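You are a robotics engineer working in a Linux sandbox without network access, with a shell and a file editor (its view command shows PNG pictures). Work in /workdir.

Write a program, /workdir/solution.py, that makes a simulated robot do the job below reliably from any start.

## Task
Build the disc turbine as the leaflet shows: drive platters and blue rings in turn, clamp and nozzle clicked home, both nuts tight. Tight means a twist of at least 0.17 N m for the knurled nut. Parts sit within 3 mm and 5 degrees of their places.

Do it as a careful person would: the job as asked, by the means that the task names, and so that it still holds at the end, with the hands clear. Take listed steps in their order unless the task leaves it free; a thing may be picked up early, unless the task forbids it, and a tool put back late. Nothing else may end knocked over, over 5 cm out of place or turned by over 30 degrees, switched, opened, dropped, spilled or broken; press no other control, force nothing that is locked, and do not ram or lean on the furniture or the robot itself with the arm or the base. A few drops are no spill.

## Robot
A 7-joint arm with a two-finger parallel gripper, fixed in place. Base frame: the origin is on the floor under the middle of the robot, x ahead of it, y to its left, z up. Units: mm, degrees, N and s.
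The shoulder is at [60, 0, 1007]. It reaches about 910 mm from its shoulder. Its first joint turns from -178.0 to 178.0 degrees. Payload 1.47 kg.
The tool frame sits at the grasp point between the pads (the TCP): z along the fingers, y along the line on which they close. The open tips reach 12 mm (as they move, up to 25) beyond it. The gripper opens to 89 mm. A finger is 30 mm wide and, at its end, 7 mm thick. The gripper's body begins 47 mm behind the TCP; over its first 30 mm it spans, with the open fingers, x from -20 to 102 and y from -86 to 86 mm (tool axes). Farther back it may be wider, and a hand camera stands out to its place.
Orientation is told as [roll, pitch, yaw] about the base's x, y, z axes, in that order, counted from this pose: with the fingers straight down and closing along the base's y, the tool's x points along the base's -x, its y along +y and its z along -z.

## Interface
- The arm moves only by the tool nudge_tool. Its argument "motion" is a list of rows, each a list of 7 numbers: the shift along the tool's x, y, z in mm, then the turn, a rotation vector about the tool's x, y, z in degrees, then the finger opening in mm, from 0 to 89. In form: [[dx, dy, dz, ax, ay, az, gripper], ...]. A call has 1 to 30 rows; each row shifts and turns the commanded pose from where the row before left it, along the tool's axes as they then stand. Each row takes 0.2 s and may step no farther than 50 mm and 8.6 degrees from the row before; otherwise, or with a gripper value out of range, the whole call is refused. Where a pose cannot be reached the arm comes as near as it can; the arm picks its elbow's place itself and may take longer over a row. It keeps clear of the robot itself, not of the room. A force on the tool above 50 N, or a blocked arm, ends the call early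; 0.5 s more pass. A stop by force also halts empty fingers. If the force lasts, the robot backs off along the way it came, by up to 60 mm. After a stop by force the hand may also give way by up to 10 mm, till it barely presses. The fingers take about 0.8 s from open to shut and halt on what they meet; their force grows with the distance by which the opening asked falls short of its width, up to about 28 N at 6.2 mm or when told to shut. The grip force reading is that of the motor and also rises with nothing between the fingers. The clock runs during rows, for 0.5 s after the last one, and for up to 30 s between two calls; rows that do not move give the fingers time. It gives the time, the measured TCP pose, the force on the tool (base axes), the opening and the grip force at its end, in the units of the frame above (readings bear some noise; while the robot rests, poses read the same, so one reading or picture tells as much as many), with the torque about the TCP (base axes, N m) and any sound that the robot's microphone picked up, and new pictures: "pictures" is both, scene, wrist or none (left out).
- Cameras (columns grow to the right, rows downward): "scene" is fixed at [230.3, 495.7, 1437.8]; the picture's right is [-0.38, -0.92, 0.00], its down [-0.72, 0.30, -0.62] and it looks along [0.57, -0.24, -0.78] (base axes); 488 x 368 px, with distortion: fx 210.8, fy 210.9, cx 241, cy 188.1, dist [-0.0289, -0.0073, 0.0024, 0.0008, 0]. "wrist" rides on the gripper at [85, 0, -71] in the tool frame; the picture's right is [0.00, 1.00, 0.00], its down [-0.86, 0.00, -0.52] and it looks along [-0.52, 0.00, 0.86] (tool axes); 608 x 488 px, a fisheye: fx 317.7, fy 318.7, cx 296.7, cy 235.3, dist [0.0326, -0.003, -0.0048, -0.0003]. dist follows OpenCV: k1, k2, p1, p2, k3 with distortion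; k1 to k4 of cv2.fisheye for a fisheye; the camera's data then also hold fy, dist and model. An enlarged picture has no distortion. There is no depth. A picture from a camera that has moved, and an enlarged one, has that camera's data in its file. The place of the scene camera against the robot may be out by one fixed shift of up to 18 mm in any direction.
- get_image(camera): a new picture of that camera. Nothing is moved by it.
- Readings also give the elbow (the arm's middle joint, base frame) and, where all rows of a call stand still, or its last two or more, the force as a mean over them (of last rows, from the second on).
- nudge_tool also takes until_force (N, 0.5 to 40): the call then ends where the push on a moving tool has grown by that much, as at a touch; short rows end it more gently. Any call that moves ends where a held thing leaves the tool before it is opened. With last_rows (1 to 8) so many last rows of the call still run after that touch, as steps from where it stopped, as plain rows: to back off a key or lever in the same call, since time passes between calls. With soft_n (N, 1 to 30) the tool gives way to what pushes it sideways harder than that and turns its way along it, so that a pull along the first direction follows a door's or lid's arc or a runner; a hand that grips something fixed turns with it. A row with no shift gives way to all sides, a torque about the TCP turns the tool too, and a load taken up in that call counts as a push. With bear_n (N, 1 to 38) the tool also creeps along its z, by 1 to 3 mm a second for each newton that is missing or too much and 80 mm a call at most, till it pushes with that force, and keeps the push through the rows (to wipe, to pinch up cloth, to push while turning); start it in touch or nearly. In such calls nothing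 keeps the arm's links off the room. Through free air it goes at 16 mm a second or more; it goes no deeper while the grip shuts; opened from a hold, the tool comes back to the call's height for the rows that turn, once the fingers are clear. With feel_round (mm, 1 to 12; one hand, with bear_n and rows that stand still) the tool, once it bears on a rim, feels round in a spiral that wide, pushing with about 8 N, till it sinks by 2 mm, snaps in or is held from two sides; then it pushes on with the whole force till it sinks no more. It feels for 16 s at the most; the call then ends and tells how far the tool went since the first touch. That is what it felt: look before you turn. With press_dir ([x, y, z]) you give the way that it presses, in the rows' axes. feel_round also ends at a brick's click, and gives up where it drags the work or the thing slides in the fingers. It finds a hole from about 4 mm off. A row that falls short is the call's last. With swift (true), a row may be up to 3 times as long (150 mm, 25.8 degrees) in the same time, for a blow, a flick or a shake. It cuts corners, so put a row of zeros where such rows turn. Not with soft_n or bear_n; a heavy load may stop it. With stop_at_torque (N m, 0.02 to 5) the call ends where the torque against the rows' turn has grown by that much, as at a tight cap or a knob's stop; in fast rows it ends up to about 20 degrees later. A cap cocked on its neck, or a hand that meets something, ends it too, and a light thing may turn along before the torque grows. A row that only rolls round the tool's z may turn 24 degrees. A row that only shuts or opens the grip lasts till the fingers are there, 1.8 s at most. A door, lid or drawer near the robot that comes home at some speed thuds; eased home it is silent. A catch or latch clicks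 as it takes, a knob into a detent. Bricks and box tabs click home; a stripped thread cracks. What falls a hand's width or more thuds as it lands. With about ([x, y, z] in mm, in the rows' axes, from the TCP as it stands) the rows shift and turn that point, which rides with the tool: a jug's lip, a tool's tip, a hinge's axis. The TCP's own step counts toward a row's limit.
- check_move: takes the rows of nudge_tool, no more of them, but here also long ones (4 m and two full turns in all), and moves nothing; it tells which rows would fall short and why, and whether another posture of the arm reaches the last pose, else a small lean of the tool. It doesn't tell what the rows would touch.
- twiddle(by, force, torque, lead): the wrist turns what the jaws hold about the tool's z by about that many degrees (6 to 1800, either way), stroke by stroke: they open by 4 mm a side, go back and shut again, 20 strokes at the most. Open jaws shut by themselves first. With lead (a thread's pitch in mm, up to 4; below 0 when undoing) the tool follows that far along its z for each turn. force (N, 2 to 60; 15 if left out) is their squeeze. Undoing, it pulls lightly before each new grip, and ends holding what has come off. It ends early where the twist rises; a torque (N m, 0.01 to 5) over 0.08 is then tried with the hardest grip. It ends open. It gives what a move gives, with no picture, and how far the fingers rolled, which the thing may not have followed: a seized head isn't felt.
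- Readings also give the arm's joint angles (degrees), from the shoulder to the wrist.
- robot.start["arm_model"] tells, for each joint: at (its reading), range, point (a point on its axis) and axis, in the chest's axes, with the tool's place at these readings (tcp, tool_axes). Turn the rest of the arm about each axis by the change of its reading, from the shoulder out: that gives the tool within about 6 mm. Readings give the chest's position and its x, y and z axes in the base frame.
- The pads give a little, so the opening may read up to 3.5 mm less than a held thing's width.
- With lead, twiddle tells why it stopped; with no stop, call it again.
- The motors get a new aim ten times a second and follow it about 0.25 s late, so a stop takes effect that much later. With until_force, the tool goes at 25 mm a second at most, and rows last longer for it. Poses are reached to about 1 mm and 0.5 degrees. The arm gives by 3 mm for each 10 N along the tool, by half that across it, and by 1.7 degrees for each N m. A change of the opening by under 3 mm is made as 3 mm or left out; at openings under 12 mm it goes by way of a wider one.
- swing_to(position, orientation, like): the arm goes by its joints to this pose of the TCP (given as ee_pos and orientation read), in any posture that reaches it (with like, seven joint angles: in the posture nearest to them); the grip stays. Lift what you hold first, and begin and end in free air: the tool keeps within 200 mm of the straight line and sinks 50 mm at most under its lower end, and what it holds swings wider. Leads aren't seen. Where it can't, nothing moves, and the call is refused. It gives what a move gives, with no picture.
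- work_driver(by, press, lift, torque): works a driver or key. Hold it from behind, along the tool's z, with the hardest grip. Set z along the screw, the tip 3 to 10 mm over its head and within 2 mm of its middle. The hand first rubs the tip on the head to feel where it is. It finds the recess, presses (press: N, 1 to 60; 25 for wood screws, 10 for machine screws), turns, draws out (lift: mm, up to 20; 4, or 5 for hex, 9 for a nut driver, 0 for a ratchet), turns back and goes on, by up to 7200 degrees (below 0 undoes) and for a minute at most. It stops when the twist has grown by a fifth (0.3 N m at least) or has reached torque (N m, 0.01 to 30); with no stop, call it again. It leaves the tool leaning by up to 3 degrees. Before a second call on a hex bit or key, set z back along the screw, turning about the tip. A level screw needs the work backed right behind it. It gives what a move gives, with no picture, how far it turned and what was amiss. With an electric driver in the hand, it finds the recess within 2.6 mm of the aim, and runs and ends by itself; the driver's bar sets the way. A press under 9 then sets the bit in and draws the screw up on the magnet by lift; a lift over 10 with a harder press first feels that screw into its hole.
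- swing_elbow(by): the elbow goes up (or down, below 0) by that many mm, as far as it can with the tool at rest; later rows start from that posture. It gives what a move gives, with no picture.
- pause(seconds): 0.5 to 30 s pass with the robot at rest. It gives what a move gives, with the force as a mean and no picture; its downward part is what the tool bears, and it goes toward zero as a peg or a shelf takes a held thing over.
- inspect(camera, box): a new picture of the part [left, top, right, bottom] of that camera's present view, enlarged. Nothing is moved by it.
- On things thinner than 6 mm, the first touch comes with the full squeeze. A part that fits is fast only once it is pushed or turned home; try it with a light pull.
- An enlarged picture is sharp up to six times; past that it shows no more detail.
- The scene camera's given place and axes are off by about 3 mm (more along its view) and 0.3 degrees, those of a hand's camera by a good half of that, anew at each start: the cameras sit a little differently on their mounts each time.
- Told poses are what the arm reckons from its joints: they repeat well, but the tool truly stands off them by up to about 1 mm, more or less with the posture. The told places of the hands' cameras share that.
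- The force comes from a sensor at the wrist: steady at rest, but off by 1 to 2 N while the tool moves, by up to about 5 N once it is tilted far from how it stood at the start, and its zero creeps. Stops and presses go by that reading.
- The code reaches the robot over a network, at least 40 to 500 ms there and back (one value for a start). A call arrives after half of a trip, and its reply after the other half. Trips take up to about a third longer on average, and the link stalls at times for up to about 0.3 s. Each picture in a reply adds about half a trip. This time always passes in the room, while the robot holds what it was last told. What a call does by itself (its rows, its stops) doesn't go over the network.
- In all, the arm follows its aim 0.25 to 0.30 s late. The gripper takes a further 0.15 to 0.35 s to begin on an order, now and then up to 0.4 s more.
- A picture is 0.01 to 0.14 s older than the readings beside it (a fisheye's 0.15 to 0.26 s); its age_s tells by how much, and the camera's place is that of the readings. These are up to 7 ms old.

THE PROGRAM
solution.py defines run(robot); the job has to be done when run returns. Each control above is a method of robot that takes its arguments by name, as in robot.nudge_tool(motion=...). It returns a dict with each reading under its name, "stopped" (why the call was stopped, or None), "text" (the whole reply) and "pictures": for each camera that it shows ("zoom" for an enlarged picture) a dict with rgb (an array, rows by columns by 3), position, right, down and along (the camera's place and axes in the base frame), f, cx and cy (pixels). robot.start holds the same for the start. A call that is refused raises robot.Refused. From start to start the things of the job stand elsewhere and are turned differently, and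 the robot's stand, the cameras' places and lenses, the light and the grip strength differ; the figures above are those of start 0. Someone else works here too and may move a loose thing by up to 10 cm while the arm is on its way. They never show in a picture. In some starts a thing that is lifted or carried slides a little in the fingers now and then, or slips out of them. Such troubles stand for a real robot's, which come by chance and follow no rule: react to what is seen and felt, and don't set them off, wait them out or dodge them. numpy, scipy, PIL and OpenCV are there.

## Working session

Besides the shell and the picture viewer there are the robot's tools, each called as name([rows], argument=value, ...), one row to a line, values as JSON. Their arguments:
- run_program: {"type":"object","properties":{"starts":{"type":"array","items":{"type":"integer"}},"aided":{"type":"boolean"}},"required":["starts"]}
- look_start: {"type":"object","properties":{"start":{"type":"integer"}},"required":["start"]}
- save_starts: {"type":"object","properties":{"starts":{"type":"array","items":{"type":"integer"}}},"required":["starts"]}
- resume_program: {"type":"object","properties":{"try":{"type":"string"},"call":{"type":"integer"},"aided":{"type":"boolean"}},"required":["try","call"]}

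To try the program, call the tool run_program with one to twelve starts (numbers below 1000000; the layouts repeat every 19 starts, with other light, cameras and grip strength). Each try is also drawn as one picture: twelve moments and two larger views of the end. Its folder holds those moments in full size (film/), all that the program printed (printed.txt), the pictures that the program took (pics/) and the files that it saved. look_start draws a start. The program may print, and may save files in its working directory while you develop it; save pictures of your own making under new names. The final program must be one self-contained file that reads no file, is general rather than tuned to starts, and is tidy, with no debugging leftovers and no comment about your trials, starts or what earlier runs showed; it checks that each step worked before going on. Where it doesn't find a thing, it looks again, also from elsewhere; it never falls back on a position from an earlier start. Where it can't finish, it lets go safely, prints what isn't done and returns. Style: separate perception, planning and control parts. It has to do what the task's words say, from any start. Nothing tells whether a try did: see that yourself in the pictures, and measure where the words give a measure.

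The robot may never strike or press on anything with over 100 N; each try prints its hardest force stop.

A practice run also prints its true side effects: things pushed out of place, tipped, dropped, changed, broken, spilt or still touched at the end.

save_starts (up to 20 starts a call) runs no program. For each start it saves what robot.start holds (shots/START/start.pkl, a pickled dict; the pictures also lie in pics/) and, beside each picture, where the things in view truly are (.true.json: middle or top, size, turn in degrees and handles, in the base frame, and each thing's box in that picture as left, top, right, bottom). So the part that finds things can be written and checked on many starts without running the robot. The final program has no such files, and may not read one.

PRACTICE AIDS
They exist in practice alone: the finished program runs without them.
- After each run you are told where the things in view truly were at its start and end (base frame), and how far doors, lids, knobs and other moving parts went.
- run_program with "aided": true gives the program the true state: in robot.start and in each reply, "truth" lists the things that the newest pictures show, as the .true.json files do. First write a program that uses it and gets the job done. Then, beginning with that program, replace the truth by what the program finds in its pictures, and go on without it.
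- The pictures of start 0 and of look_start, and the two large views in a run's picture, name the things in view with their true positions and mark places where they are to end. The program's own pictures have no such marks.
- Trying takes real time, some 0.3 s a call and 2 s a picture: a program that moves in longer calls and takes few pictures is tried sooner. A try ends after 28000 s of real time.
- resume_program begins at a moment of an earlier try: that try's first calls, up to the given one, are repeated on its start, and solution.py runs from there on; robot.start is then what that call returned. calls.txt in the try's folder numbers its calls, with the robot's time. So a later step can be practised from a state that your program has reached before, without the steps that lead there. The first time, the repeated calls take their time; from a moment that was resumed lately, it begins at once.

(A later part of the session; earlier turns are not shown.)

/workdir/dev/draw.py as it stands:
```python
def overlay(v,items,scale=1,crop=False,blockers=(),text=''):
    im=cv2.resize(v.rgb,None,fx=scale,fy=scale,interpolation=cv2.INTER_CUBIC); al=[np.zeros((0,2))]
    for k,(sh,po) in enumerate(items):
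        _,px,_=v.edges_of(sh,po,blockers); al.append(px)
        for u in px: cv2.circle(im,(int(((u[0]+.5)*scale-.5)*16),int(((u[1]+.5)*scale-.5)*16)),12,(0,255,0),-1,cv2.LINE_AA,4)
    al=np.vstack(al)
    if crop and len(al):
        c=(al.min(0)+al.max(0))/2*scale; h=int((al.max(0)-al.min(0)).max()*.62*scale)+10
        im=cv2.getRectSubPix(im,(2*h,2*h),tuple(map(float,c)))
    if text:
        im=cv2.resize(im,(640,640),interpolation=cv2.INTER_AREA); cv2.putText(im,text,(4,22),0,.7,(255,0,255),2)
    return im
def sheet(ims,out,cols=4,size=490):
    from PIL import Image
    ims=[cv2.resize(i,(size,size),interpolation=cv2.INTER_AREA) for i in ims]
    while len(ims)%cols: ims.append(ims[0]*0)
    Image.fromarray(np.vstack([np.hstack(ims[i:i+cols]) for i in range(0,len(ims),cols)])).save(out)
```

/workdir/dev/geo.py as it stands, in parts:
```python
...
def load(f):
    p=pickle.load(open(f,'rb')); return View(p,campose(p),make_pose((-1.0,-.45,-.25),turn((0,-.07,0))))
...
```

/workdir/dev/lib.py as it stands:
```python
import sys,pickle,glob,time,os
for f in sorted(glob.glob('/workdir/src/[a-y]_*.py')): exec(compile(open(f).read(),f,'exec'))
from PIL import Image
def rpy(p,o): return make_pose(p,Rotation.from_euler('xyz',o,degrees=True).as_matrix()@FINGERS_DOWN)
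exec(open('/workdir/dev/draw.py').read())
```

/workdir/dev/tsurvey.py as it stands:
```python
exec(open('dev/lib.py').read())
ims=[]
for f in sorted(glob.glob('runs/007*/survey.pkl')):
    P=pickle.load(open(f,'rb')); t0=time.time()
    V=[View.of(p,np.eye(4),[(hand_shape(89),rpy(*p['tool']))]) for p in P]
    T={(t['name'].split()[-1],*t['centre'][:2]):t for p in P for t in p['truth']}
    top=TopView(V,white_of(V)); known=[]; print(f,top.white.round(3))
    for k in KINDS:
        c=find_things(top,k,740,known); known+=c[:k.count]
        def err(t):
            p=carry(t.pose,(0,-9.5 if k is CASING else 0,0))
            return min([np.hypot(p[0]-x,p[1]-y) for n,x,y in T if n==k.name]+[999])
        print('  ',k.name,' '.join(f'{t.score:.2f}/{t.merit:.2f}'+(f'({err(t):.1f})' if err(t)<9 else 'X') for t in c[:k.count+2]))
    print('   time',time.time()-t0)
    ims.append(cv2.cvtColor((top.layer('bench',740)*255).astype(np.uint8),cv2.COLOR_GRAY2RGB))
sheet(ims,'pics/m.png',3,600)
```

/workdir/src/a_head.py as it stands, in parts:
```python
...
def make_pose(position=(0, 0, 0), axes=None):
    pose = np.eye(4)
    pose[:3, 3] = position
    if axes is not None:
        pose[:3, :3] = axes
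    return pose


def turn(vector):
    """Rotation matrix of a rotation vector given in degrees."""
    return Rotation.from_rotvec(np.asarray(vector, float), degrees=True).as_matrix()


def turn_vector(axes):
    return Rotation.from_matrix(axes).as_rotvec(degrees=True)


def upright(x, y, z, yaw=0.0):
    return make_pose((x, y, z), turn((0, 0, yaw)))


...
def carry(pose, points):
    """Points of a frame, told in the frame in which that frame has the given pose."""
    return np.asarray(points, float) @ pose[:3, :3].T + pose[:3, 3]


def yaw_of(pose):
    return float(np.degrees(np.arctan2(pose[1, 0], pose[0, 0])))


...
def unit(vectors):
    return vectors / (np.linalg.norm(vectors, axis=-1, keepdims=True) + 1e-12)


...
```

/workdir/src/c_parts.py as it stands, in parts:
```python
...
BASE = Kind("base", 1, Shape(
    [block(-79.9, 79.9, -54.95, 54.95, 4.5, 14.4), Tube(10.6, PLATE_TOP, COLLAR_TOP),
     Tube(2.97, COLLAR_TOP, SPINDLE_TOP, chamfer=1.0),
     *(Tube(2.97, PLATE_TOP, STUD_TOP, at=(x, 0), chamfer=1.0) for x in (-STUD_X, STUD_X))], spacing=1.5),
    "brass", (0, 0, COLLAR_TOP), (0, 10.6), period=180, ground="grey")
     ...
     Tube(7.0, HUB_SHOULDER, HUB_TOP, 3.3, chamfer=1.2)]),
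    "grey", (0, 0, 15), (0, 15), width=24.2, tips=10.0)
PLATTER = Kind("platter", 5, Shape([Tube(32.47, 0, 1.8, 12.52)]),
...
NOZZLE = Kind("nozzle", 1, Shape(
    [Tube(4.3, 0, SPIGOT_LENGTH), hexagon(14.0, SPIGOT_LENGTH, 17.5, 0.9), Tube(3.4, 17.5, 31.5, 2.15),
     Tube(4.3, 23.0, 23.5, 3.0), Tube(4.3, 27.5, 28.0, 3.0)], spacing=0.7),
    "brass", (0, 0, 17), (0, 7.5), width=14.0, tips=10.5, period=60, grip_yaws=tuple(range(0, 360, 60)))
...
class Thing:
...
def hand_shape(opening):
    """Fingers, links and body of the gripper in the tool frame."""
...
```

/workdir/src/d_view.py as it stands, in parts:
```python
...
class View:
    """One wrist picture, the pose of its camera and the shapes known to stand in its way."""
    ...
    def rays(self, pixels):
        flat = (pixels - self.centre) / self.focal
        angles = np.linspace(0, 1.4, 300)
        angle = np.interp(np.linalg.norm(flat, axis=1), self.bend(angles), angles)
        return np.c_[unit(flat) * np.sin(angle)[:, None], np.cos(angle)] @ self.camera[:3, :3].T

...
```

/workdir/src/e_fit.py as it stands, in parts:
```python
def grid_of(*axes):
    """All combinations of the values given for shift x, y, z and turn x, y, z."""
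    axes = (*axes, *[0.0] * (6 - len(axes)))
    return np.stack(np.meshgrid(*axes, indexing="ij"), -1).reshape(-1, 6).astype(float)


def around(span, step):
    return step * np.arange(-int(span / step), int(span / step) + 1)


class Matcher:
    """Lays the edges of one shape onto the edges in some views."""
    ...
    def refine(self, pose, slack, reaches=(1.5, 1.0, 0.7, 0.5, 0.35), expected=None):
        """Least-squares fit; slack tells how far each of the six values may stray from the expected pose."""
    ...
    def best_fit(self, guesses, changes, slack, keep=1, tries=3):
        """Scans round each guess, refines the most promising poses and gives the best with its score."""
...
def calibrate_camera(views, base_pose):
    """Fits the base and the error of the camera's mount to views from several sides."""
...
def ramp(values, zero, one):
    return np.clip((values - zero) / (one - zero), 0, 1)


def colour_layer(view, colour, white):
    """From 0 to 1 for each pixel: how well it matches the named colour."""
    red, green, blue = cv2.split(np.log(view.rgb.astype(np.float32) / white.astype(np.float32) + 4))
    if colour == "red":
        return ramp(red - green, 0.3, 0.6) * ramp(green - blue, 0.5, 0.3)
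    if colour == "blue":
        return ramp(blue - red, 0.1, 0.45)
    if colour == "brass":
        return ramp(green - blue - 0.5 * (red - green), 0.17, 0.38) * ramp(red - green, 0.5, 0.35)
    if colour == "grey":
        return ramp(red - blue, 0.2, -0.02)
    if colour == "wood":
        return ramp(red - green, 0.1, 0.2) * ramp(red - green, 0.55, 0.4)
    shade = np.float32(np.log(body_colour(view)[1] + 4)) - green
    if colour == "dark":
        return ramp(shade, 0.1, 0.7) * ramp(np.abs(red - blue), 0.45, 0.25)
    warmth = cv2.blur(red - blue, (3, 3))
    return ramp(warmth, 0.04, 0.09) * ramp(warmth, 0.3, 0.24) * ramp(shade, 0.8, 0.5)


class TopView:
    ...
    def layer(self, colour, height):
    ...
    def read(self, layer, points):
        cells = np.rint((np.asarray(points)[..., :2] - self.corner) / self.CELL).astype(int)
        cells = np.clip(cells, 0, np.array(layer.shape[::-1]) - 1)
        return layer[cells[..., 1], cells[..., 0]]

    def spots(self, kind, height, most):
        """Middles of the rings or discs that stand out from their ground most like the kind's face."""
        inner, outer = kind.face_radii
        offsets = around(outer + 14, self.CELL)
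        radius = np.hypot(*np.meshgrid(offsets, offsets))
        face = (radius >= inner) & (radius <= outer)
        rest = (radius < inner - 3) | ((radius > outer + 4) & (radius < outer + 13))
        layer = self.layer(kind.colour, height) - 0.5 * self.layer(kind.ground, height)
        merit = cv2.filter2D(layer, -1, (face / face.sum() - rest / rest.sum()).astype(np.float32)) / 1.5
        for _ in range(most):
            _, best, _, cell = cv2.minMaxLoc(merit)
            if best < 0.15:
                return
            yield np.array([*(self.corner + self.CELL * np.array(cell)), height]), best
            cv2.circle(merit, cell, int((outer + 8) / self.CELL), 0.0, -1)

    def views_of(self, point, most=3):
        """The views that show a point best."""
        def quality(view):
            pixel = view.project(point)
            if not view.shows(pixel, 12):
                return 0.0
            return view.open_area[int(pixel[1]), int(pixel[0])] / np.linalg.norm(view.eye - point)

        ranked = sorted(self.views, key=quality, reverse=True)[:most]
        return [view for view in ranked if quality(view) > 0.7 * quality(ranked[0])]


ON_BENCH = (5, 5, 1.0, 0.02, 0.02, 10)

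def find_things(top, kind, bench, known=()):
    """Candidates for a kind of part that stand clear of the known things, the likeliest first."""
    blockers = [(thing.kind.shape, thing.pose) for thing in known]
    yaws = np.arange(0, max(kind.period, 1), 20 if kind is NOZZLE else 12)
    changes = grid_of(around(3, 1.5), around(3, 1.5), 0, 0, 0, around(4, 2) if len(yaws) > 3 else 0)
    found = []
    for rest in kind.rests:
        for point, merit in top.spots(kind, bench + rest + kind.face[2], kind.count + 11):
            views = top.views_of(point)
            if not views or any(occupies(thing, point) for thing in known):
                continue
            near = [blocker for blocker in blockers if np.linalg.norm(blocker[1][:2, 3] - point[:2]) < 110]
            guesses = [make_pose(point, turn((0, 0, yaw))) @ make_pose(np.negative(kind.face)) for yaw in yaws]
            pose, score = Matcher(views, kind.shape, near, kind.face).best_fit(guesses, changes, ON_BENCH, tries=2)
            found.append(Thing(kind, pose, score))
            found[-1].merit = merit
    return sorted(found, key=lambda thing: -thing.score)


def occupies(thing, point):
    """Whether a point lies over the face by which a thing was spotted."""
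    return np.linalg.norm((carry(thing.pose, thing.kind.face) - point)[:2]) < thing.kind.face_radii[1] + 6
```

View /workdir/pics/m.png

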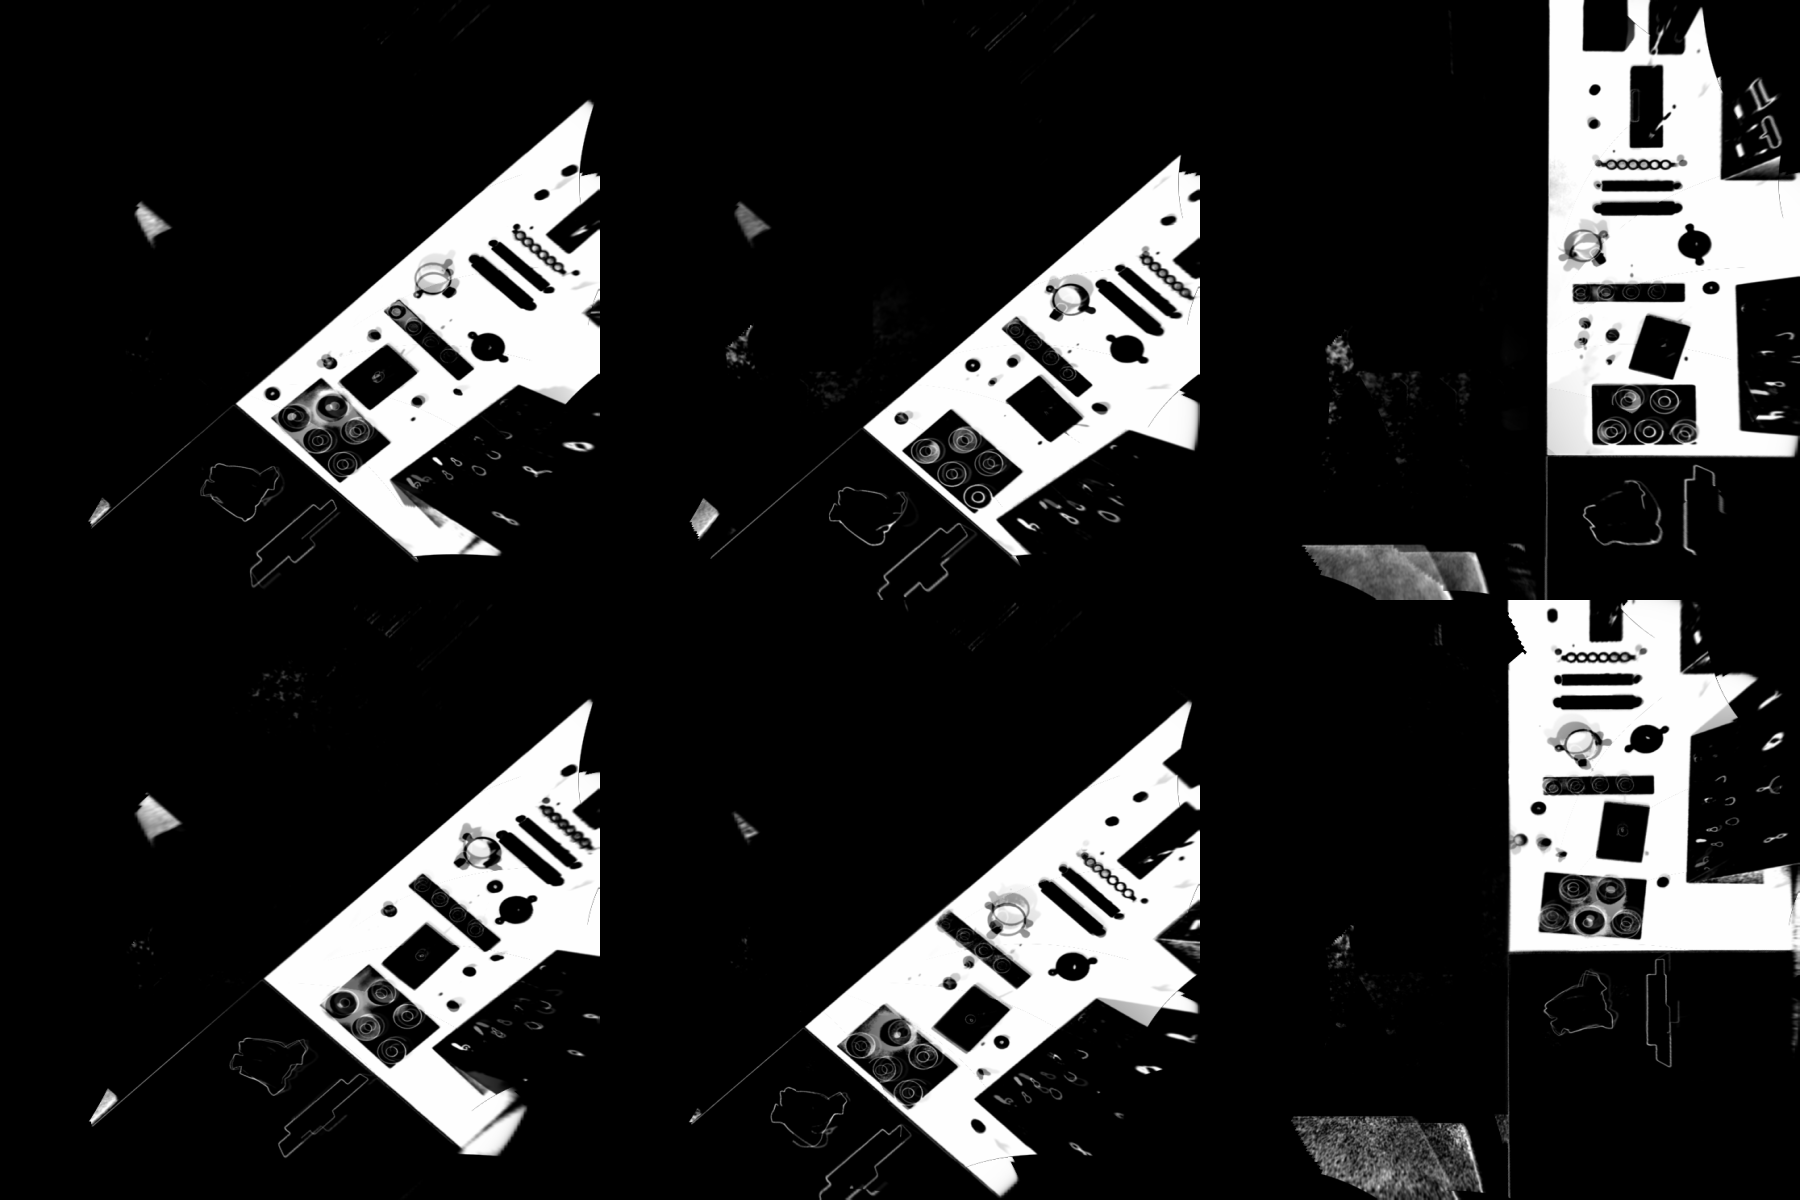

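```bash
cd /workdir && python3 - <<'E'
p='src/e_fit.py'; s=open(p).read()
s=s.replace('''        return ramp(shade, 0.1, 0.7) * ramp(np.abs(red - blue), 0.45, 0.25)
''','''        return ramp(shade, 0.1, 0.7) * ramp(np.abs(red - blue), 0.45, 0.25)
    if colour == "steel":
        return np.maximum(ramp(red - blue, 0.14, 0.02), ramp(shade, 0.1, 0.5) * ramp(red - blue, 0.4, 0.25))
''')
old=s[s.index('    def spots(self'):s.index('    def views_of')]
new='''    def spots(self, kind, height, ground, most):
        """Middles of the rings or discs that stand out from a ground most like the kind's face."""
        inner, outer = kind.face_radii
        offsets = around(outer + 14, self.CELL)
        radius = np.hypot(*np.meshgrid(offsets, offsets))
        face = ((radius >= inner) & (radius <= outer)).astype(np.float32)
        rest = ((radius < inner - 3) | ((radius > outer + 4) & (radius < outer + 13))).astype(np.float32)
        ground = self.layer(ground, height)
        contrast = (2 * self.layer(kind.colour, height) - ground) / 3
        merit = cv2.filter2D(contrast, -1, face / face.sum() - rest / rest.sum())
        merit *= ramp(cv2.filter2D(ground, -1, rest / rest.sum()), 0.1, 0.4)
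        for _ in range(most):
            _, best, _, cell = cv2.minMaxLoc(merit)
            if best < 0.2:
                return
            yield np.array([*(self.corner + self.CELL * np.array(cell)), height]), best
            cv2.circle(merit, cell, int((outer + 8) / self.CELL), 0.0, -1)

'''
s=s.replace(old,new)
s=s.replace("top.spots(kind, bench + rest + kind.face[2], kind.count + 11)","top.spots(kind, bench + rest + kind.face[2], kind.ground, kind.count + 15)")
s=s.replace("grid_of(around(3, 1.5), around(3, 1.5), 0, 0, 0, around(4, 2) if len(yaws) > 3 else 0)","grid_of(around(3, 1.5), around(3, 1.5), 0, 0, 0, around(4, 2)) if len(yaws) > 3 else grid_of(around(7, 1), around(7, 1))")
open(p,'w').write(s)
E
python3 dev/tsurvey.py
```

```text
runs/007_start0/survey.pkl [1.034 1.    0.95 ]
   base 0.44/0.63(1.4) 0.22/0.62X 0.20/0.36X
   casing 0.38/0.84(0.5) 0.14/0.46X 0.12/0.32X
   cover 0.71/0.78(1.7) 0.20/0.30X 0.14/0.21X
   platter 0.81/0.67(1.1) 0.75/0.68(1.3) 0.71/0.28(1.2) 0.69/0.62(1.5)
   ring 0.59/0.74(1.5) 0.58/0.27(0.4) 0.58/0.61(1.1) 0.49/0.78(0.8)
   clamp 0.76/0.93(1.3) 0.27/0.25X 0.18/0.22X
   hub 0.16/0.67X 0.15/0.39X 0.15/0.42X
   nut 0.62/0.94(1.4) 0.57/0.89(1.1) 0.24/0.23X 0.22/0.55X
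   nozzle 0.31/0.91(0.9) 0.27/0.36X 0.24/0.44X
   time 13.304934740066528
runs/007_start1/survey.pkl [1.035 1.    0.933]
   base 0.50/0.80(3.4) 0.28/0.67X 0.22/0.47X
   casing 0.41/0.79(2.4) 0.29/0.22X 0.14/0.23X
   cover 0.69/0.84(2.2) 0.13/0.43X 0.12/0.25X
   platter 0.81/0.71(2.0) 0.79/0.70(2.6) 0.76/0.56(3.5) 0.72/0.60(1.5) 0.72/0.60(2.7)
   ring 0.66/0.47(1.9) 0.61/0.74(2.3) 0.52/0.75(3.7) 0.50/0.75(2.8)
   clamp 0.74/0.91(2.5) 0.35/0.24X 0.25/0.26X
   hub 0.46/0.53(1.6) 0.17/0.61X 0.16/0.46X
   nut 0.72/0.93(2.4) 0.60/0.87X 0.55/0.26X 0.35/0.25X
   nozzle 0.32/0.84(2.3) 0.19/0.40X 0.18/0.26X
   time 14.535258054733276
runs/007_start15/survey.pkl [1.092 1.    0.924]
   base 0.50/0.83(4.2) 0.19/0.45X 0.17/0.54X
   casing 0.39/0.73(2.3) 0.14/0.27X 0.14/0.27X
   cover 0.67/0.80(2.4) 0.15/0.22X 0.14/0.49X
   platter 0.83/0.69(4.2) 0.68/0.64(3.9) 0.67/0.59(4.0) 0.60/0.64(4.1) 0.58/0.51(4.8) 0.10/0.22X 0.09/0.22X
   ring 0.65/0.54(3.1) 0.63/0.75(3.0) 0.59/0.36(2.7) 0.47/0.73(2.9)
   clamp 0.74/0.94(3.0) 0.33/0.27X 0.27/0.20X
   hub 0.43/0.60(3.2) 0.27/0.60X 0.12/0.61X
   nut 0.57/0.33X 0.53/0.66X 0.51/0.59(3.6) 0.44/0.30X
   nozzle 0.24/0.68(4.8) 0.23/0.40X 0.15/0.27X
   time 14.968577861785889
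runs/007_start17/survey.pkl [0.995 1.    0.929]
   base 0.61/0.75(2.4) 0.23/0.65X 0.17/0.52X
   casing 0.44/0.76(1.9) 0.14/0.32X 0.14/0.29X
   cover 0.75/0.84(1.8) 0.14/0.42X 0.13/0.29X
   platter 0.85/0.64(1.9) 0.74/0.66(2.3) 0.70/0.60(2.4) 0.60/0.59(1.9)
   ring 0.70/0.56(2.2) 0.62/0.71(2.6) 0.61/0.51(2.3) 0.56/0.68(2.4)
   clamp 0.73/0.92(2.4) 0.32/0.27X 0.27/0.24X
   hub 0.49/0.55(1.5) 0.15/0.47X 0.14/0.42X
   nut 0.74/0.96(3.4) 0.47/0.93X 0.21/0.52X 0.19/0.26X
   nozzle 0.29/0.84(4.5) 0.23/0.40X 0.23/0.48X
   time 11.561294794082642
runs/007_start6/survey.pkl [1.033 1.    0.947]
   base 0.57/0.83(3.8) 0.21/0.42X 0.19/0.35X
   casing 0.26/0.74(3.8) 0.12/0.28X 0.12/0.27X
   cover 0.64/0.81(4.1) 0.17/0.22X 0.16/0.43X
   platter 0.72/0.63(3.6) 0.71/0.70(3.6) 0.66/0.29(3.4) 0.64/0.65(3.4) 0.58/0.70(2.9)
   ring 0.70/0.71(3.3) 0.67/0.73(3.5) 0.62/0.58(3.7) 0.40/0.63(3.8)
   clamp 0.79/0.94(4.4) 0.32/0.28X 0.25/0.26X
   hub 0.45/0.52(3.6) 0.25/0.70X 0.15/0.48X
   nut 0.61/0.86(3.9) 0.54/0.57(3.4) 0.52/0.30X 0.49/0.32X
   nozzle 0.25/0.87(3.5) 0.20/0.86X 0.16/0.74X
   time 14.749818563461304
runs/007_start8/survey.pkl [1.021 1.    0.908]
   base 0.58/0.77(1.9) 0.18/0.55X 0.16/0.39X
   casing 0.32/0.83(1.8) 0.29/0.21X 0.23/0.20X
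   cover 0.67/0.84(2.0) 0.14/0.30X 0.12/0.37X
   platter 0.70/0.65(2.1) 0.67/0.47(2.2) 0.66/0.35(2.3) 0.62/0.43(1.8) 0.09/0.21X
   ring 0.74/0.22(1.4) 0.63/0.68(1.5) 0.58/0.48(1.2) 0.57/0.69(1.4)
   clamp 0.77/0.91(1.2) 0.26/0.20X 0.22/0.24X
   hub 0.17/0.60X 0.14/0.44X 0.13/0.44X
   nut 0.56/0.95(1.7) 0.44/0.80(2.6) 0.20/0.20X 0.18/0.22X
   nozzle 0.23/0.82(1.8) 0.19/0.45X 0.14/0.73X
   time 14.084961652755737
```

```bash
cd /workdir && python3 - <<'E'
p='src/e_fit.py'; s=open(p).read()
s=s.replace('''    if colour == "wood":
        return ramp(red - green, 0.1, 0.2) * ramp(red - green, 0.55, 0.4)
''','')
s=s.replace('''    return ramp(warmth, 0.04, 0.09) * ramp(warmth, 0.3, 0.24) * ramp(shade, 0.8, 0.5)
''','''    if colour == "wood":
        return ramp(warmth, 0.04, 0.14) * ramp(shade, 1.1, 0.8)
    return ramp(warmth, 0.04, 0.09) * ramp(warmth, 0.3, 0.24) * ramp(shade, 0.8, 0.5)
''')
old=s[s.index('def find_things('):s.index('def occupies')]
new='''def find_things(top, kind, bench, known=()):
    """Candidates for a kind of part that stand clear of the known things, the likeliest first."""
    blockers = [(thing.kind.shape, thing.pose) for thing in known]
    yaws = np.arange(0, max(kind.period, 1), 20 if kind is NOZZLE else 12)
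    changes = grid_of(around(3, 1.5), around(3, 1.5), 0, 0, 0, around(4, 2)) if len(yaws) > 3 else grid_of(around(6, 1), around(6, 1))
    found = []
    for rest in kind.rests:
        for point, merit in top.spots(kind, bench + rest + kind.face[2], kind.ground, kind.count + 15):
            views = top.views_of(point)
            if not views or any(occupies(thing, point) for thing in known):
                continue
            near = [blocker for blocker in blockers if np.linalg.norm(blocker[1][:2, 3] - point[:2]) < 110]
            guesses = [make_pose(point, turn((0, 0, yaw))) @ make_pose(np.negative(kind.face)) for yaw in yaws]
            pose, score = Matcher(views, kind.shape, near, kind.face).best_fit(guesses, changes, ON_BENCH, tries=2)
            found.append(Thing(kind, pose, score * min(merit / 0.6, 1.0)))
            found[-1].merit = merit
    distinct = []
    for thing in sorted(found, key=lambda thing: -thing.score):
        if not any(occupies(other, carry(thing.pose, kind.face)) for other in distinct):
            distinct.append(thing)
    return distinct


'''
s=s.replace(old,new)
open(p,'w').write(s)
p='src/c_parts.py'; s=open(p).read()
s=s.replace('"grey", (0, 0, 15)','"steel", (0, 0, 15)')
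open(p,'w').write(s)
E
python3 dev/tsurvey.py
```

```text
runs/007_start0/survey.pkl [1.034 1.    0.95 ]
   base 0.44/0.63(1.4) 0.22/0.62X 0.16/0.61X
   casing 0.38/0.84(0.5) 0.10/0.46X 0.10/0.66X
   cover 0.71/0.78(1.7) 0.10/0.50X 0.10/0.30X
   platter 0.81/0.79(1.1) 0.75/0.80(1.3) 0.71/0.70(1.2) 0.69/0.72(1.5) 0.64/0.70(0.5) 0.14/0.45X 0.10/0.34X
   ring 0.59/0.83(1.5) 0.58/0.85(0.4) 0.58/0.87(1.1) 0.49/0.88(0.8) 0.09/0.38X 0.09/0.34X
   clamp 0.76/0.93(1.3) 0.11/0.25X 0.07/0.23X
   hub 0.53/0.65(1.4) 0.16/0.85X 0.13/0.52X
   nut 0.62/0.94(1.4) 0.57/0.89(1.1) 0.30/0.30X 0.20/0.55X
   nozzle 0.31/0.91(0.9) 0.21/0.82X 0.20/0.84X
   time 11.221018075942993
runs/007_start1/survey.pkl [1.035 1.    0.933]
   base 0.50/0.80(3.4) 0.28/0.67X 0.19/0.50X
   casing 0.41/0.79(2.4) 0.11/0.22X 0.10/0.57X
   cover 0.69/0.84(2.2) 0.09/0.43X 0.07/0.45X
   platter 0.81/0.74(2.0) 0.79/0.76(2.6) 0.76/0.68(3.5) 0.72/0.64(1.5) 0.72/0.66(2.7) 0.11/0.38X 0.09/0.36X
   ring 0.66/0.88(1.9) 0.61/0.89(2.3) 0.52/0.88(3.7) 0.50/0.86(2.8) 0.09/0.43X 0.07/0.32X
   clamp 0.74/0.91(2.5) 0.14/0.24X 0.11/0.26X
   hub 0.46/0.74(2.1) 0.17/0.81X 0.14/0.54X
   nut 0.72/0.93(2.4) 0.60/0.87X 0.24/0.26X 0.18/0.57X
   nozzle 0.32/0.84(2.3) 0.15/0.72X 0.13/0.53X
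   time 12.203129768371582
runs/007_start15/survey.pkl [1.092 1.    0.924]
   base 0.50/0.83(4.2) 0.17/0.60X 0.15/0.54X
   casing 0.39/0.73(2.3) 0.07/0.31X 0.06/0.27X
   cover 0.67/0.80(2.4) 0.11/0.49X 0.09/0.55X
   platter 0.83/0.73(4.2) 0.68/0.70(3.9) 0.67/0.69(4.0) 0.60/0.68(4.1) 0.58/0.61(4.8) 0.09/0.34X 0.07/0.41X
   ring 0.65/0.88(3.1) 0.63/0.89(3.0) 0.59/0.92(2.7) 0.47/0.87(2.9) 0.06/0.31X 0.06/0.32X
   clamp 0.74/0.94(3.0) 0.15/0.27X 0.13/0.46X
   hub 0.43/0.74(3.2) 0.26/0.88X 0.14/0.74X
   nut 0.53/0.66X 0.50/0.59(3.6) 0.31/0.33X 0.22/0.30X
   nozzle 0.24/0.68(4.8) 0.15/0.40X 0.11/0.43X
   time 13.215578079223633
runs/007_start17/survey.pkl [0.995 1.    0.929]
   base 0.61/0.75(2.4) 0.23/0.65X 0.16/0.64X
   casing 0.44/0.76(1.9) 0.11/0.79X 0.10/0.68X
   cover 0.75/0.84(1.8) 0.10/0.42X 0.06/0.29X
   platter 0.85/0.76(1.9) 0.74/0.72(2.3) 0.70/0.67(2.4) 0.60/0.76(1.9) 0.56/0.68(1.8) 0.09/0.28X 0.08/0.36X
   ring 0.70/0.89(2.2) 0.62/0.87(2.6) 0.61/0.86(2.3) 0.56/0.82(2.4) 0.09/0.34X 0.09/0.40X
   clamp 0.73/0.92(2.4) 0.14/0.27X 0.11/0.24X
   hub 0.49/0.80(1.5) 0.14/0.57X 0.13/0.54X
   nut 0.74/0.96(3.4) 0.47/0.93X 0.18/0.52X 0.15/0.60X
   nozzle 0.29/0.84(4.5) 0.20/0.85X 0.19/0.81X
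   time 10.994997262954712
runs/007_start6/survey.pkl [1.033 1.    0.947]
   base 0.57/0.83(3.8) 0.18/0.62X 0.15/0.42X
   casing 0.26/0.74(3.8) 0.11/0.82X 0.11/0.65X
   cover 0.64/0.81(4.1) 0.11/0.43X 0.10/0.51X
   platter 0.72/0.76(3.6) 0.71/0.85(3.6) 0.66/0.65(3.4) 0.63/0.74(3.4) 0.58/0.79(2.9) 0.13/0.33X 0.10/0.38X
   ring 0.70/0.88(3.3) 0.67/0.90(3.5) 0.62/0.93(3.7) 0.40/0.88(3.8) 0.10/0.38X 0.08/0.35X
   clamp 0.79/0.94(4.4) 0.15/0.28X 0.11/0.50X
   hub 0.45/0.77(3.6) 0.27/0.91X 0.15/0.87X
   nut 0.61/0.86(3.9) 0.51/0.57(3.4) 0.26/0.32X 0.26/0.30X
   nozzle 0.25/0.87(3.5) 0.20/0.86X 0.16/0.74X
   time 13.80669379234314
runs/007_start8/survey.pkl [1.021 1.    0.908]
   base 0.58/0.77(1.9) 0.16/0.55X 0.15/0.66X
   casing 0.32/0.83(1.8) 0.11/0.47X 0.10/0.21X
   cover 0.67/0.84(2.0) 0.10/0.54X 0.07/0.37X
   platter 0.70/0.80(2.1) 0.67/0.80(2.3) 0.67/0.77(2.2) 0.66/0.81(2.3) 0.62/0.66(1.8) 0.11/0.35X 0.09/0.31X
   ring 0.74/0.88(1.4) 0.63/0.85(1.5) 0.58/0.85(1.2) 0.57/0.85(1.4) 0.08/0.38X 0.07/0.32X
   clamp 0.77/0.91(1.2) 0.09/0.20X 0.09/0.24X
   hub 0.17/0.82X 0.12/0.52X 0.11/0.48X
   nut 0.56/0.95(1.7) 0.44/0.80(2.6) 0.16/0.59X 0.15/0.57X
   nozzle 0.23/0.82(1.8) 0.14/0.73X 0.13/0.79X
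   time 14.53278112411499
```

```bash
cd /workdir && sed -i 's/"steel", (0, 0, 15), (0, 15)/"steel", (0, 0, 6), (0, 16)/' src/c_parts.py && python3 dev/tsurvey.py | grep hub
cat > dev/tcal.py <<'E'
exec(open('dev/lib.py').read())
for pre in 'wz':
  P=[pickle.load(open(f'runs/006_start0/base_{pre}{i}.pkl','rb')) for i in range(6)]
  W=[pickle.load(open(f'runs/006_start0/base_w{i}.pkl','rb')) for i in range(6)]
  if pre=='w':
    for w in W: print(w['tool'])
  for sel in ([0,1,2,3,4,5],[0,2,4],[1,3,5],[0,1,2],[3,4,5]):
    V=[View.of(P[i],np.eye(4),[(hand_shape(89),rpy(*W[i]['tool']))]) for i in sel]
    t=time.time()
    b,s=Matcher(V[:1],BASE.shape).best_fit([upright(422,277,740,137)],grid_of(around(4,1),around(4,1),0,0,0,around(2,1)),ON_BENCH)
    e,b,s=calibrate_camera(V,b)
    print(pre,sel,e[:3,3].round(2),turn_vector(e[:3,:3]).round(2),b[:3,3].round(2),round(yaw_of(b),2),round(s,2),round(time.time()-t,1))
    V=[View.of(P[i],e,[(hand_shape(89),rpy(*W[i]['tool']))]) for i in range(6)]
    print('    ',*[(Matcher([v],BASE.shape).refine(b,(2,2,2,.03,.03,2))-b)[:3,3].round(2) for v in V])
E
python3 dev/tcal.py
```

```text
   hub 0.53/0.75(1.4) 0.16/0.84X 0.13/0.48X
   hub 0.46/0.83(2.1) 0.17/0.83X 0.14/0.54X
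   hub 0.43/0.81(3.2) 0.13/0.45X 0.12/0.86X
   hub 0.49/0.86(1.5) 0.14/0.46X 0.13/0.52X
   hub 0.45/0.85(3.6) 0.19/0.89X 0.15/0.54X
   hub 0.34/0.51(1.9) 0.17/0.81X 0.15/0.53X
([450.8, 269.1, 873.9], [0.3, -0.1, -12.9])
([415.5, 248.2, 874.8], [0.0, 0.0, -102.3])
([392.7, 283.5, 874.4], [-0.1, -0.1, 167.5])
([423.4, 306.8, 874.0], [0.1, 0.0, 87.5])
([421.8, 277.2, 854.2], [0.3, 0.1, 177.7])
([421.7, 277.3, 854.0], [0.3, 0.0, -102.7])
w [0, 1, 2, 3, 4, 5] [-1.02 -0.56 -0.34] [-0.24  0.01 -0.12] [422.32 276.68 738.17] 137.61 0.65 0.3
     [ 0.08  0.08 -0.04] [-0.08 -0.1   0.  ] [-0.2  -0.    0.21] [ 0.11 -0.16 -0.07] [ 0.09  0.04 -0.09] [0.01 0.25 0.13]
w [0, 2, 4] [-1.04 -0.36 -0.23] [-0.15 -0.01 -0.1 ] [422.3  276.74 738.  ] 137.55 0.67 0.1
     [ 0.01 -0.01  0.  ] [-0.11 -0.1   0.03] [-0.11 -0.02  0.27] [ 0.19 -0.3  -0.01] [ 0.15  0.04 -0.1 ] [-0.05  0.24  0.12]
w [1, 3, 5] [-0.86 -0.31 -0.19] [-0.17 -0.03 -0.04] [422.34 276.58 738.02] 137.56 0.64 0.1
     [0.13 0.28 0.02] [-0.01 -0.08  0.06] [-0.31  0.02  0.25] [-0.01 -0.01 -0.02] [-0.02  0.08 -0.1 ] [0.02 0.26 0.16]
w [0, 1, 2] [-1.1  -0.55 -0.34] [-0.2  -0.02 -0.01] [422.21 276.74 738.16] 137.51 0.71 0.1
     [ 0.02 -0.   -0.08] [-0.02  0.   -0.04] [ 0.04 -0.02  0.13] [ 0.27 -0.37 -0.13] [ 0.3   0.1  -0.22] [0.   0.34 0.07]
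w [3, 4, 5] [-0.78 -0.24 -0.15] [-0.16 -0.06 -0.01] [422.32 276.65 737.96] 137.47 0.62 0.1
     [0.19 0.23 0.02] [ 0.03 -0.2   0.08] [-0.31 -0.08  0.33] [-0.   -0.04  0.01] [-0.03  0.   -0.02] [0.04 0.16 0.17]
z [0, 1, 2, 3, 4, 5] [-1.15 -0.54 -0.34] [-0.13 -0.03 -0.1 ] [422.36 276.73 737.98] 137.56 0.71 0.3
     [ 0.11  0.07 -0.05] [-0.09 -0.06  0.02] [-0.16 -0.03  0.21] [ 0.07 -0.14 -0.08] [ 0.01  0.01 -0.07] [0.   0.19 0.12]
z [0, 2, 4] [-0.28  0.06  0.04] [-0.07 -0.06  0.02] [423.16 277.54 737.85] 137.43 0.48 0.1
     [-0.01 -0.    0.01] [ 0.06 -0.09  1.4 ] [-0.35 -0.21  0.16] [-0.64  0.16 -1.55] [ 0.12 -0.03 -0.02] [ 0.02 -0.87  0.48]
z [1, 3, 5] [-1.06 -0.4  -0.24] [-0.11 -0.05 -0.05] [422.36 276.68 737.95] 137.52 0.72 0.1
     [ 0.21  0.16 -0.06] [-0.05 -0.1   0.02] [-0.26 -0.02  0.21] [ 0.01  0.   -0.1 ] [-0.08  0.03 -0.1 ] [0.01 0.14 0.1 ]
z [0, 1, 2] [-1.27 -0.63 -0.39] [-0.13 -0.03 -0.02] [422.3  276.75 738.04] 137.49 0.75 0.1
     [ 0.05  0.01 -0.12] [-0.06  0.03 -0.06] [ 0.02 -0.03  0.14] [ 0.17 -0.28 -0.14] [ 0.19  0.07 -0.15] [-0.01  0.29  0.03]
z [3, 4, 5] [-0.99 -0.36 -0.22] [-0.11 -0.08  0.02] [422.32 276.74 737.94] 137.42 0.7 0.2
     [ 0.3   0.12 -0.06] [ 0.01 -0.21  0.02] [-0.25 -0.1   0.22] [ 0.03 -0.02 -0.08] [-0.08 -0.01 -0.07] [0.03 0.05 0.1 ]
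```

```bash
cd /workdir && python3 - <<'E'
import pickle,json,glob
for s in range(19):
    d=pickle.load(open(f'shots/{s}/start.pkl','rb'))
    print(s,d['ee_pos'],d['orientation'],d['joint angles'],d['chest position'])
d=pickle.load(open(f'shots/0/start.pkl','rb'))
print(json.dumps(d['arm_model']))
print(d['text'])
print({k:v for k,v in d['pictures']['wrist'].items() if k!='rgb'})
names=set()
for f in glob.glob('runs/007*/survey.pkl'):
    for p in pickle.load(open(f,'rb')):
        for t in p['truth']:
            if t['name'] not in names: names.add(t['name']); print(t)
E
cat runs/007_start8/printed.txt
```

```text
0 [434.0, -60.3, 1032.9] [-0.1, -0.1, -0.1] [74.2, -51.8, -57.1, 122.3, -41.5, 91.8, -151.0] [-0.3, -0.0, 1007.1]
1 [202.3, 480.2, 1003.3] [0.0, 0.0, 0.0] [73.3, 4.8, 0.2, 105.3, -0.1, 70.0, -106.5] [0.0, -0.0, 1007.3]
2 [286.5, 442.6, 999.0] [0.0, 0.0, 0.0] [62.6, 4.1, 0.3, 106.7, 0.0, 69.1, -117.1] [-0.1, -0.0, 1006.8]
3 [474.1, 12.1, 1031.7] [0.1, 0.1, -0.2] [85.5, -40.5, -63.4, 116.9, -35.6, 85.1, -147.5] [0.2, 0.1, 1007.2]
4 [214.6, 485.0, 1099.0] [0.0, 0.0, -0.1] [71.7, 6.6, 0.7, 87.2, -0.1, 86.1, -107.5] [0.1, 0.1, 1007.1]
5 [415.9, 138.4, 1036.3] [0.0, 0.0, 0.0] [78.3, -29.4, -46.0, 123.6, -21.1, 78.6, -139.4] [-0.0, 0.1, 1006.9]
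6 [357.9, 318.8, 995.5] [-0.1, 0.0, 0.0] [45.0, -7.3, 1.8, 120.2, 0.2, 67.2, -133.3] [-0.1, 0.1, 1007.1]
7 [408.4, 218.3, 1055.7] [0.0, -0.1, 0.0] [54.3, -14.2, -19.5, 116.3, -4.9, 77.1, -143.6] [0.1, 0.0, 1007.1]
8 [406.7, -222.2, 1104.2] [0.0, -0.1, 0.0] [-41.3, -12.8, 7.5, 107.8, 1.7, 84.8, 145.8] [-0.1, 0.1, 1007.1]
9 [389.6, 35.5, 1082.3] [0.0, 0.0, 0.0] [75.1, -47.7, -43.8, 122.5, -30.9, 95.1, -140.7] [-0.1, -0.2, 1007.1]
10 [114.0, 381.6, 1094.5] [0.0, 0.0, 0.0] [81.9, -17.8, 0.0, 114.1, 0.0, 83.7, -98.0] [0.0, -0.1, 1007.1]
11 [434.4, 309.7, 1009.7] [-0.1, 0.0, 0.1] [36.7, 1.8, 3.0, 107.7, -0.2, 70.6, -140.4] [-0.1, 0.1, 1006.9]
12 [139.1, 439.7, 1101.8] [0.0, 0.0, 0.0] [79.2, -5.8, 0.6, 101.2, 0.0, 84.6, -100.3] [0.0, 0.1, 1006.9]
13 [187.2, 419.1, 1104.6] [-0.1, 0.0, 0.0] [72.2, -7.4, 0.8, 102.4, 0.1, 85.0, -107.0] [-0.1, 0.1, 1007.0]
14 [448.6, -35.0, 1075.1] [0.1, -0.1, 0.0] [76.9, -44.2, -55.9, 114.3, -35.3, 93.4, -152.3] [-0.0, 0.1, 1007.0]
15 [279.5, 390.2, 1030.5] [0.0, 0.0, 0.1] [59.3, -6.0, 1.2, 113.1, 0.1, 72.9, -119.5] [-0.1, -0.0, 1007.3]
16 [243.6, 378.9, 1010.8] [0.0, 0.0, 0.0] [64.2, -10.7, 0.0, 121.1, 0.0, 69.6, -115.8] [-0.0, 0.1, 1007.0]
17 [376.6, -107.7, 1065.3] [0.0, 0.0, 0.0] [-82.6, -44.5, 43.2, 125.3, 28.7, 90.3, 131.4] [0.0, 0.0, 1007.1]
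18 [399.0, -28.9, 1096.3] [0.0, 0.0, 0.0] [-90.9, -57.8, 47.1, 117.0, 40.1, 105.7, 131.8] [0.1, 0.0, 1007.1]
{"at": [74.18, -51.81, -57.05, 122.25, -41.45, 91.77, -151.01], "range": [[-175.0, 175.0], [-116.0, 118.0], [-175.0, 175.0], [-3.0, 181.0], [-175.0, 175.0], [-95.0, 178.0], [-175.0, 175.0]], "point": [[60.0, 0.0, 0.0], [60.0, 0.0, 0.0], [-2.8, -221.6, 181.2], [44.4, -216.6, 203.6], [367.1, -96.6, 272.6], [367.1, -96.6, 272.6], [433.8, -60.0, 175.7]], "axis": [[0.0, 0.0, 1.0], [-0.9621, 0.2726, 0.0], [-0.2143, -0.7562, 0.6183], [-0.3819, 0.6475, 0.6595], [0.8747, 0.4837, 0.0316], [-0.4838, 0.8752, -0.0029], [0.002, -0.0022, -1.0]], "slides": [false, false, false, false, false, false, false], "tcp": [434.1, -60.3, 25.9], "tool_axes": [[-1.0, 0.001, -0.002], [0.001, 1.0, -0.0022], [0.002, -0.0022, -1.0]]}
time_s: 0.0
ee_pos: [434.0, -60.3, 1032.9]
orientation: [-0.1, -0.1, -0.1]
wrist_force: [0.0, 0.0, 0.0]
ft_torque: [0.0, 0.0, 0.0]
width: 88.8
grip_force: 0.1
joint angles: [74.2, -51.8, -57.1, 122.3, -41.5, 91.8, -151.0]
elbow: [44.0, -217.0, 1210.9]
chest position: [-0.3, -0.0, 1007.1]
chest axes: [[1.0, 0.0, 0.0], [0.0, 1.0, 0.0], [0.0, 0.0, 1.0]]
{'position': array([ 349.2,  -60. , 1102.9]), 'right': array([ 0.0015,  1.    , -0.0029]), 'down': array([8.550e-01, 2.000e-04, 5.187e-01]), 'along': array([ 0.5187, -0.0032, -0.855 ]), 'f': 317.7, 'cx': 296.7, 'cy': 235.3, 'fy': 318.7, 'dist': array([ 0.0326, -0.003 , -0.0048, -0.0003]), 'model': 'fisheye', 'age_s': 0.219}
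{'name': 'turbine base', 'centre': [586.0, 367.0, 779.0], 'size': [160.0, 110.0, 79.0], 'yaw': 49.0, 'tilt': 0, 'foot_top_z': [740.0, 819.0]}
{'name': 'rotor hub', 'centre': [234.0, 397.0, 759.0], 'size': [34.0, 34.0, 38.0], 'yaw': -80.0, 'tilt': 0, 'foot_top_z': [740.0, 778.0]}
{'name': 'drive platter', 'centre': [291.0, 490.0, 762.0], 'size': [65.0, 65.0, 2.0], 'yaw': -45.0, 'tilt': 0, 'foot_top_z': [761.0, 763.0]}
{'name': 'spacer ring', 'centre': [518.0, 137.0, 760.0], 'size': [34.0, 34.0, 4.0], 'yaw': -43.0, 'tilt': 0, 'foot_top_z': [758.0, 762.0]}
{'name': 'turbine casing', 'centre': [635.0, 63.0, 762.0], 'size': [122.0, 99.0, 45.0], 'yaw': -149.0, 'tilt': 0, 'foot_top_z': [740.0, 785.0]}
{'name': 'turbine cover', 'centre': [794.0, 195.0, 751.0], 'size': [124.0, 80.0, 22.0], 'yaw': 38.0, 'tilt': 0, 'foot_top_z': [740.0, 762.0]}
{'name': 'platter clamp', 'centre': [412.0, 244.0, 745.0], 'size': [33.0, 33.0, 9.0], 'yaw': 79.0, 'tilt': 0, 'foot_top_z': [740.0, 749.0]}
{'name': 'air nozzle', 'centre': [459.0, 292.0, 756.0], 'size': [16.0, 14.0, 32.0], 'yaw': -71.0, 'tilt': 0, 'foot_top_z': [740.0, 772.0]}
{'name': 'knurled nut', 'centre': [508.0, 235.0, 750.0], 'size': [23.0, 23.0, 21.0], 'yaw': 133.0, 'tilt': 0, 'foot_top_z': [740.0, 761.0]}
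{'name': 'platter holder', 'centre': [455.0, 72.0, 753.0], 'size': [170.0, 250.0, 26.0], 'yaw': -85.0, 'tilt': 0, 'foot_top_z': [740.0, 766.0]}
{'name': 'red rag', 'centre': [424.0, 360.0, 761.0], 'corners': [[342.0, 351.0, 741.0], [464.0, 272.0, 754.0], [501.0, 422.0, 747.0], [372.0, 440.0, 758.0]], 'top_z': 808.0, 'own_corners': [[380.0, 439.0, 744.0], [355.0, 357.0, 741.0], [489.0, 309.0, 741.0], [399.0, 436.0, 741.0]], 'lies_open': 0.23}
[-63.3, 5.3, -0.9, 113.8, 11.3, 62.1, -99.6]
[28.9, 14.6, 71.7, 114.1, -4.6, 61.3, -87.6]
```

View /workdir/runs/007_start8/film.png

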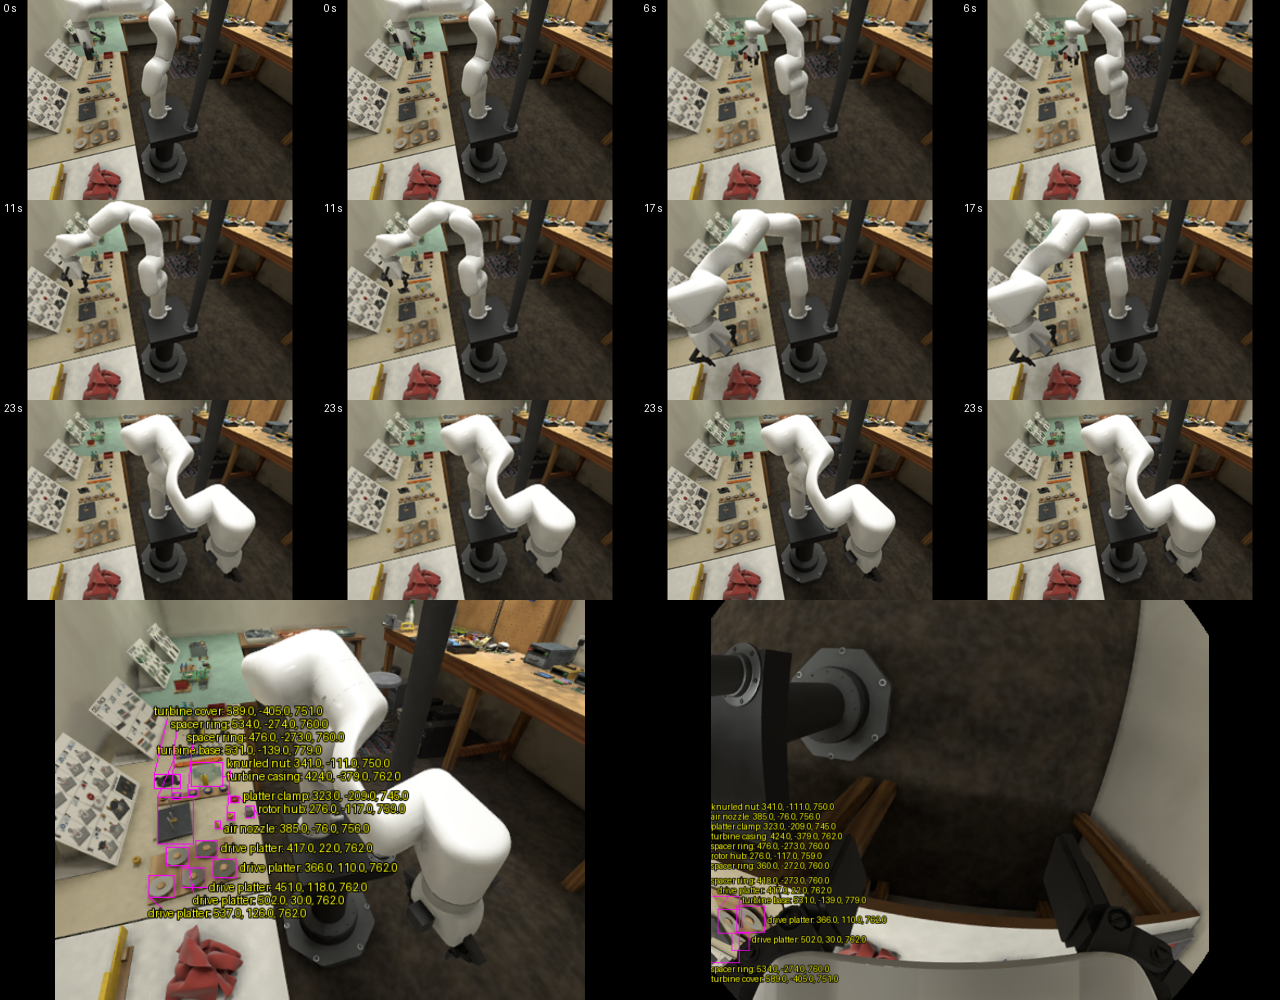

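```bash
cd /workdir && cat > dev/tleaf.py <<'E'
exec(open('dev/lib.py').read())
ims=[]
for f in sorted(glob.glob('runs/007*/survey.pkl')):
    P=pickle.load(open(f,'rb'))
    V=[View.of(p,np.eye(4),[(hand_shape(89),rpy(*p['tool']))]) for p in P]
    T={(t['name'].split()[-1],*t['centre'][:2]):t for p in P for t in p['truth']}
    sift=cv2.SIFT_create(); F=[sift.detectAndCompute(cv2.cvtColor(v.rgb,cv2.COLOR_RGB2GRAY),(v.open_area>.9).astype(np.uint8)) for v in V]
    X=[]
    for i in range(len(V)-1):
        if F[i][1] is None or F[i+1][1] is None: continue
        for m,n in cv2.BFMatcher().knnMatch(F[i][1],F[i+1][1],k=2):
            if m.distance<.85*n.distance:
                a=V[i].rays(np.array([F[i][0][m.queryIdx].pt]))[0]; b=V[i+1].rays(np.array([F[i+1][0][m.trainIdx].pt]))[0]
                s,*_=np.linalg.lstsq(np.c_[a,-b],V[i+1].eye-V[i].eye,rcond=None)
                p,q=V[i].eye+s[0]*a,V[i+1].eye+s[1]*b
                if np.linalg.norm(p-q)<1.5 and min(s)>50: X.append((p+q)/2)
    X=np.array(X); H=X[(X[:,2]>775)]
    rng=np.random.default_rng(0); best=None
    for _ in range(3000):
        s=H[rng.choice(len(H),3,False)]; n=unit(np.cross(s[1]-s[0],s[2]-s[0])); k=np.abs((H-s[0])@n)<3
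        if np.linalg.norm(n)>.5 and (best is None or k.sum()>best[0].sum()): best=(k,n*np.sign(n[2]),s[0])
    k,n,s=best; h=np.linalg.norm(n[:2])
    print(f,len(X),len(H),k.sum(),'slope',round(np.degrees(np.arccos(n[2]))),'top',H[k][:,2].max().round(),'facing',round(np.degrees(np.arctan2(n[1],n[0]))))
    print('    ',sorted([(round(((np.array([x,y,740])-s)@n)/h),nm) for nm,x,y in T])[:5])
E
python3 dev/tleaf.py
```

```text
runs/007_start0/survey.pkl 107 34 32 slope 62 top 830.0 facing -131
     [(87, 'nozzle'), (116, 'platter'), (129, 'nut'), (130, 'cover'), (162, 'platter')]
runs/007_start1/survey.pkl 77 6 4 slope 1 top 782.0 facing 121
     [(-2785, 'casing'), (-2752, 'cover'), (-2662, 'ring'), (-2645, 'ring'), (-2629, 'ring')]Traceback (most recent call last):
  File "/workdir/dev/tleaf.py", line 22, in <module>
    k,n,s=best; h=np.linalg.norm(n[:2])
    ^^^^^
TypeError: cannot unpack non-iterable NoneType object
```

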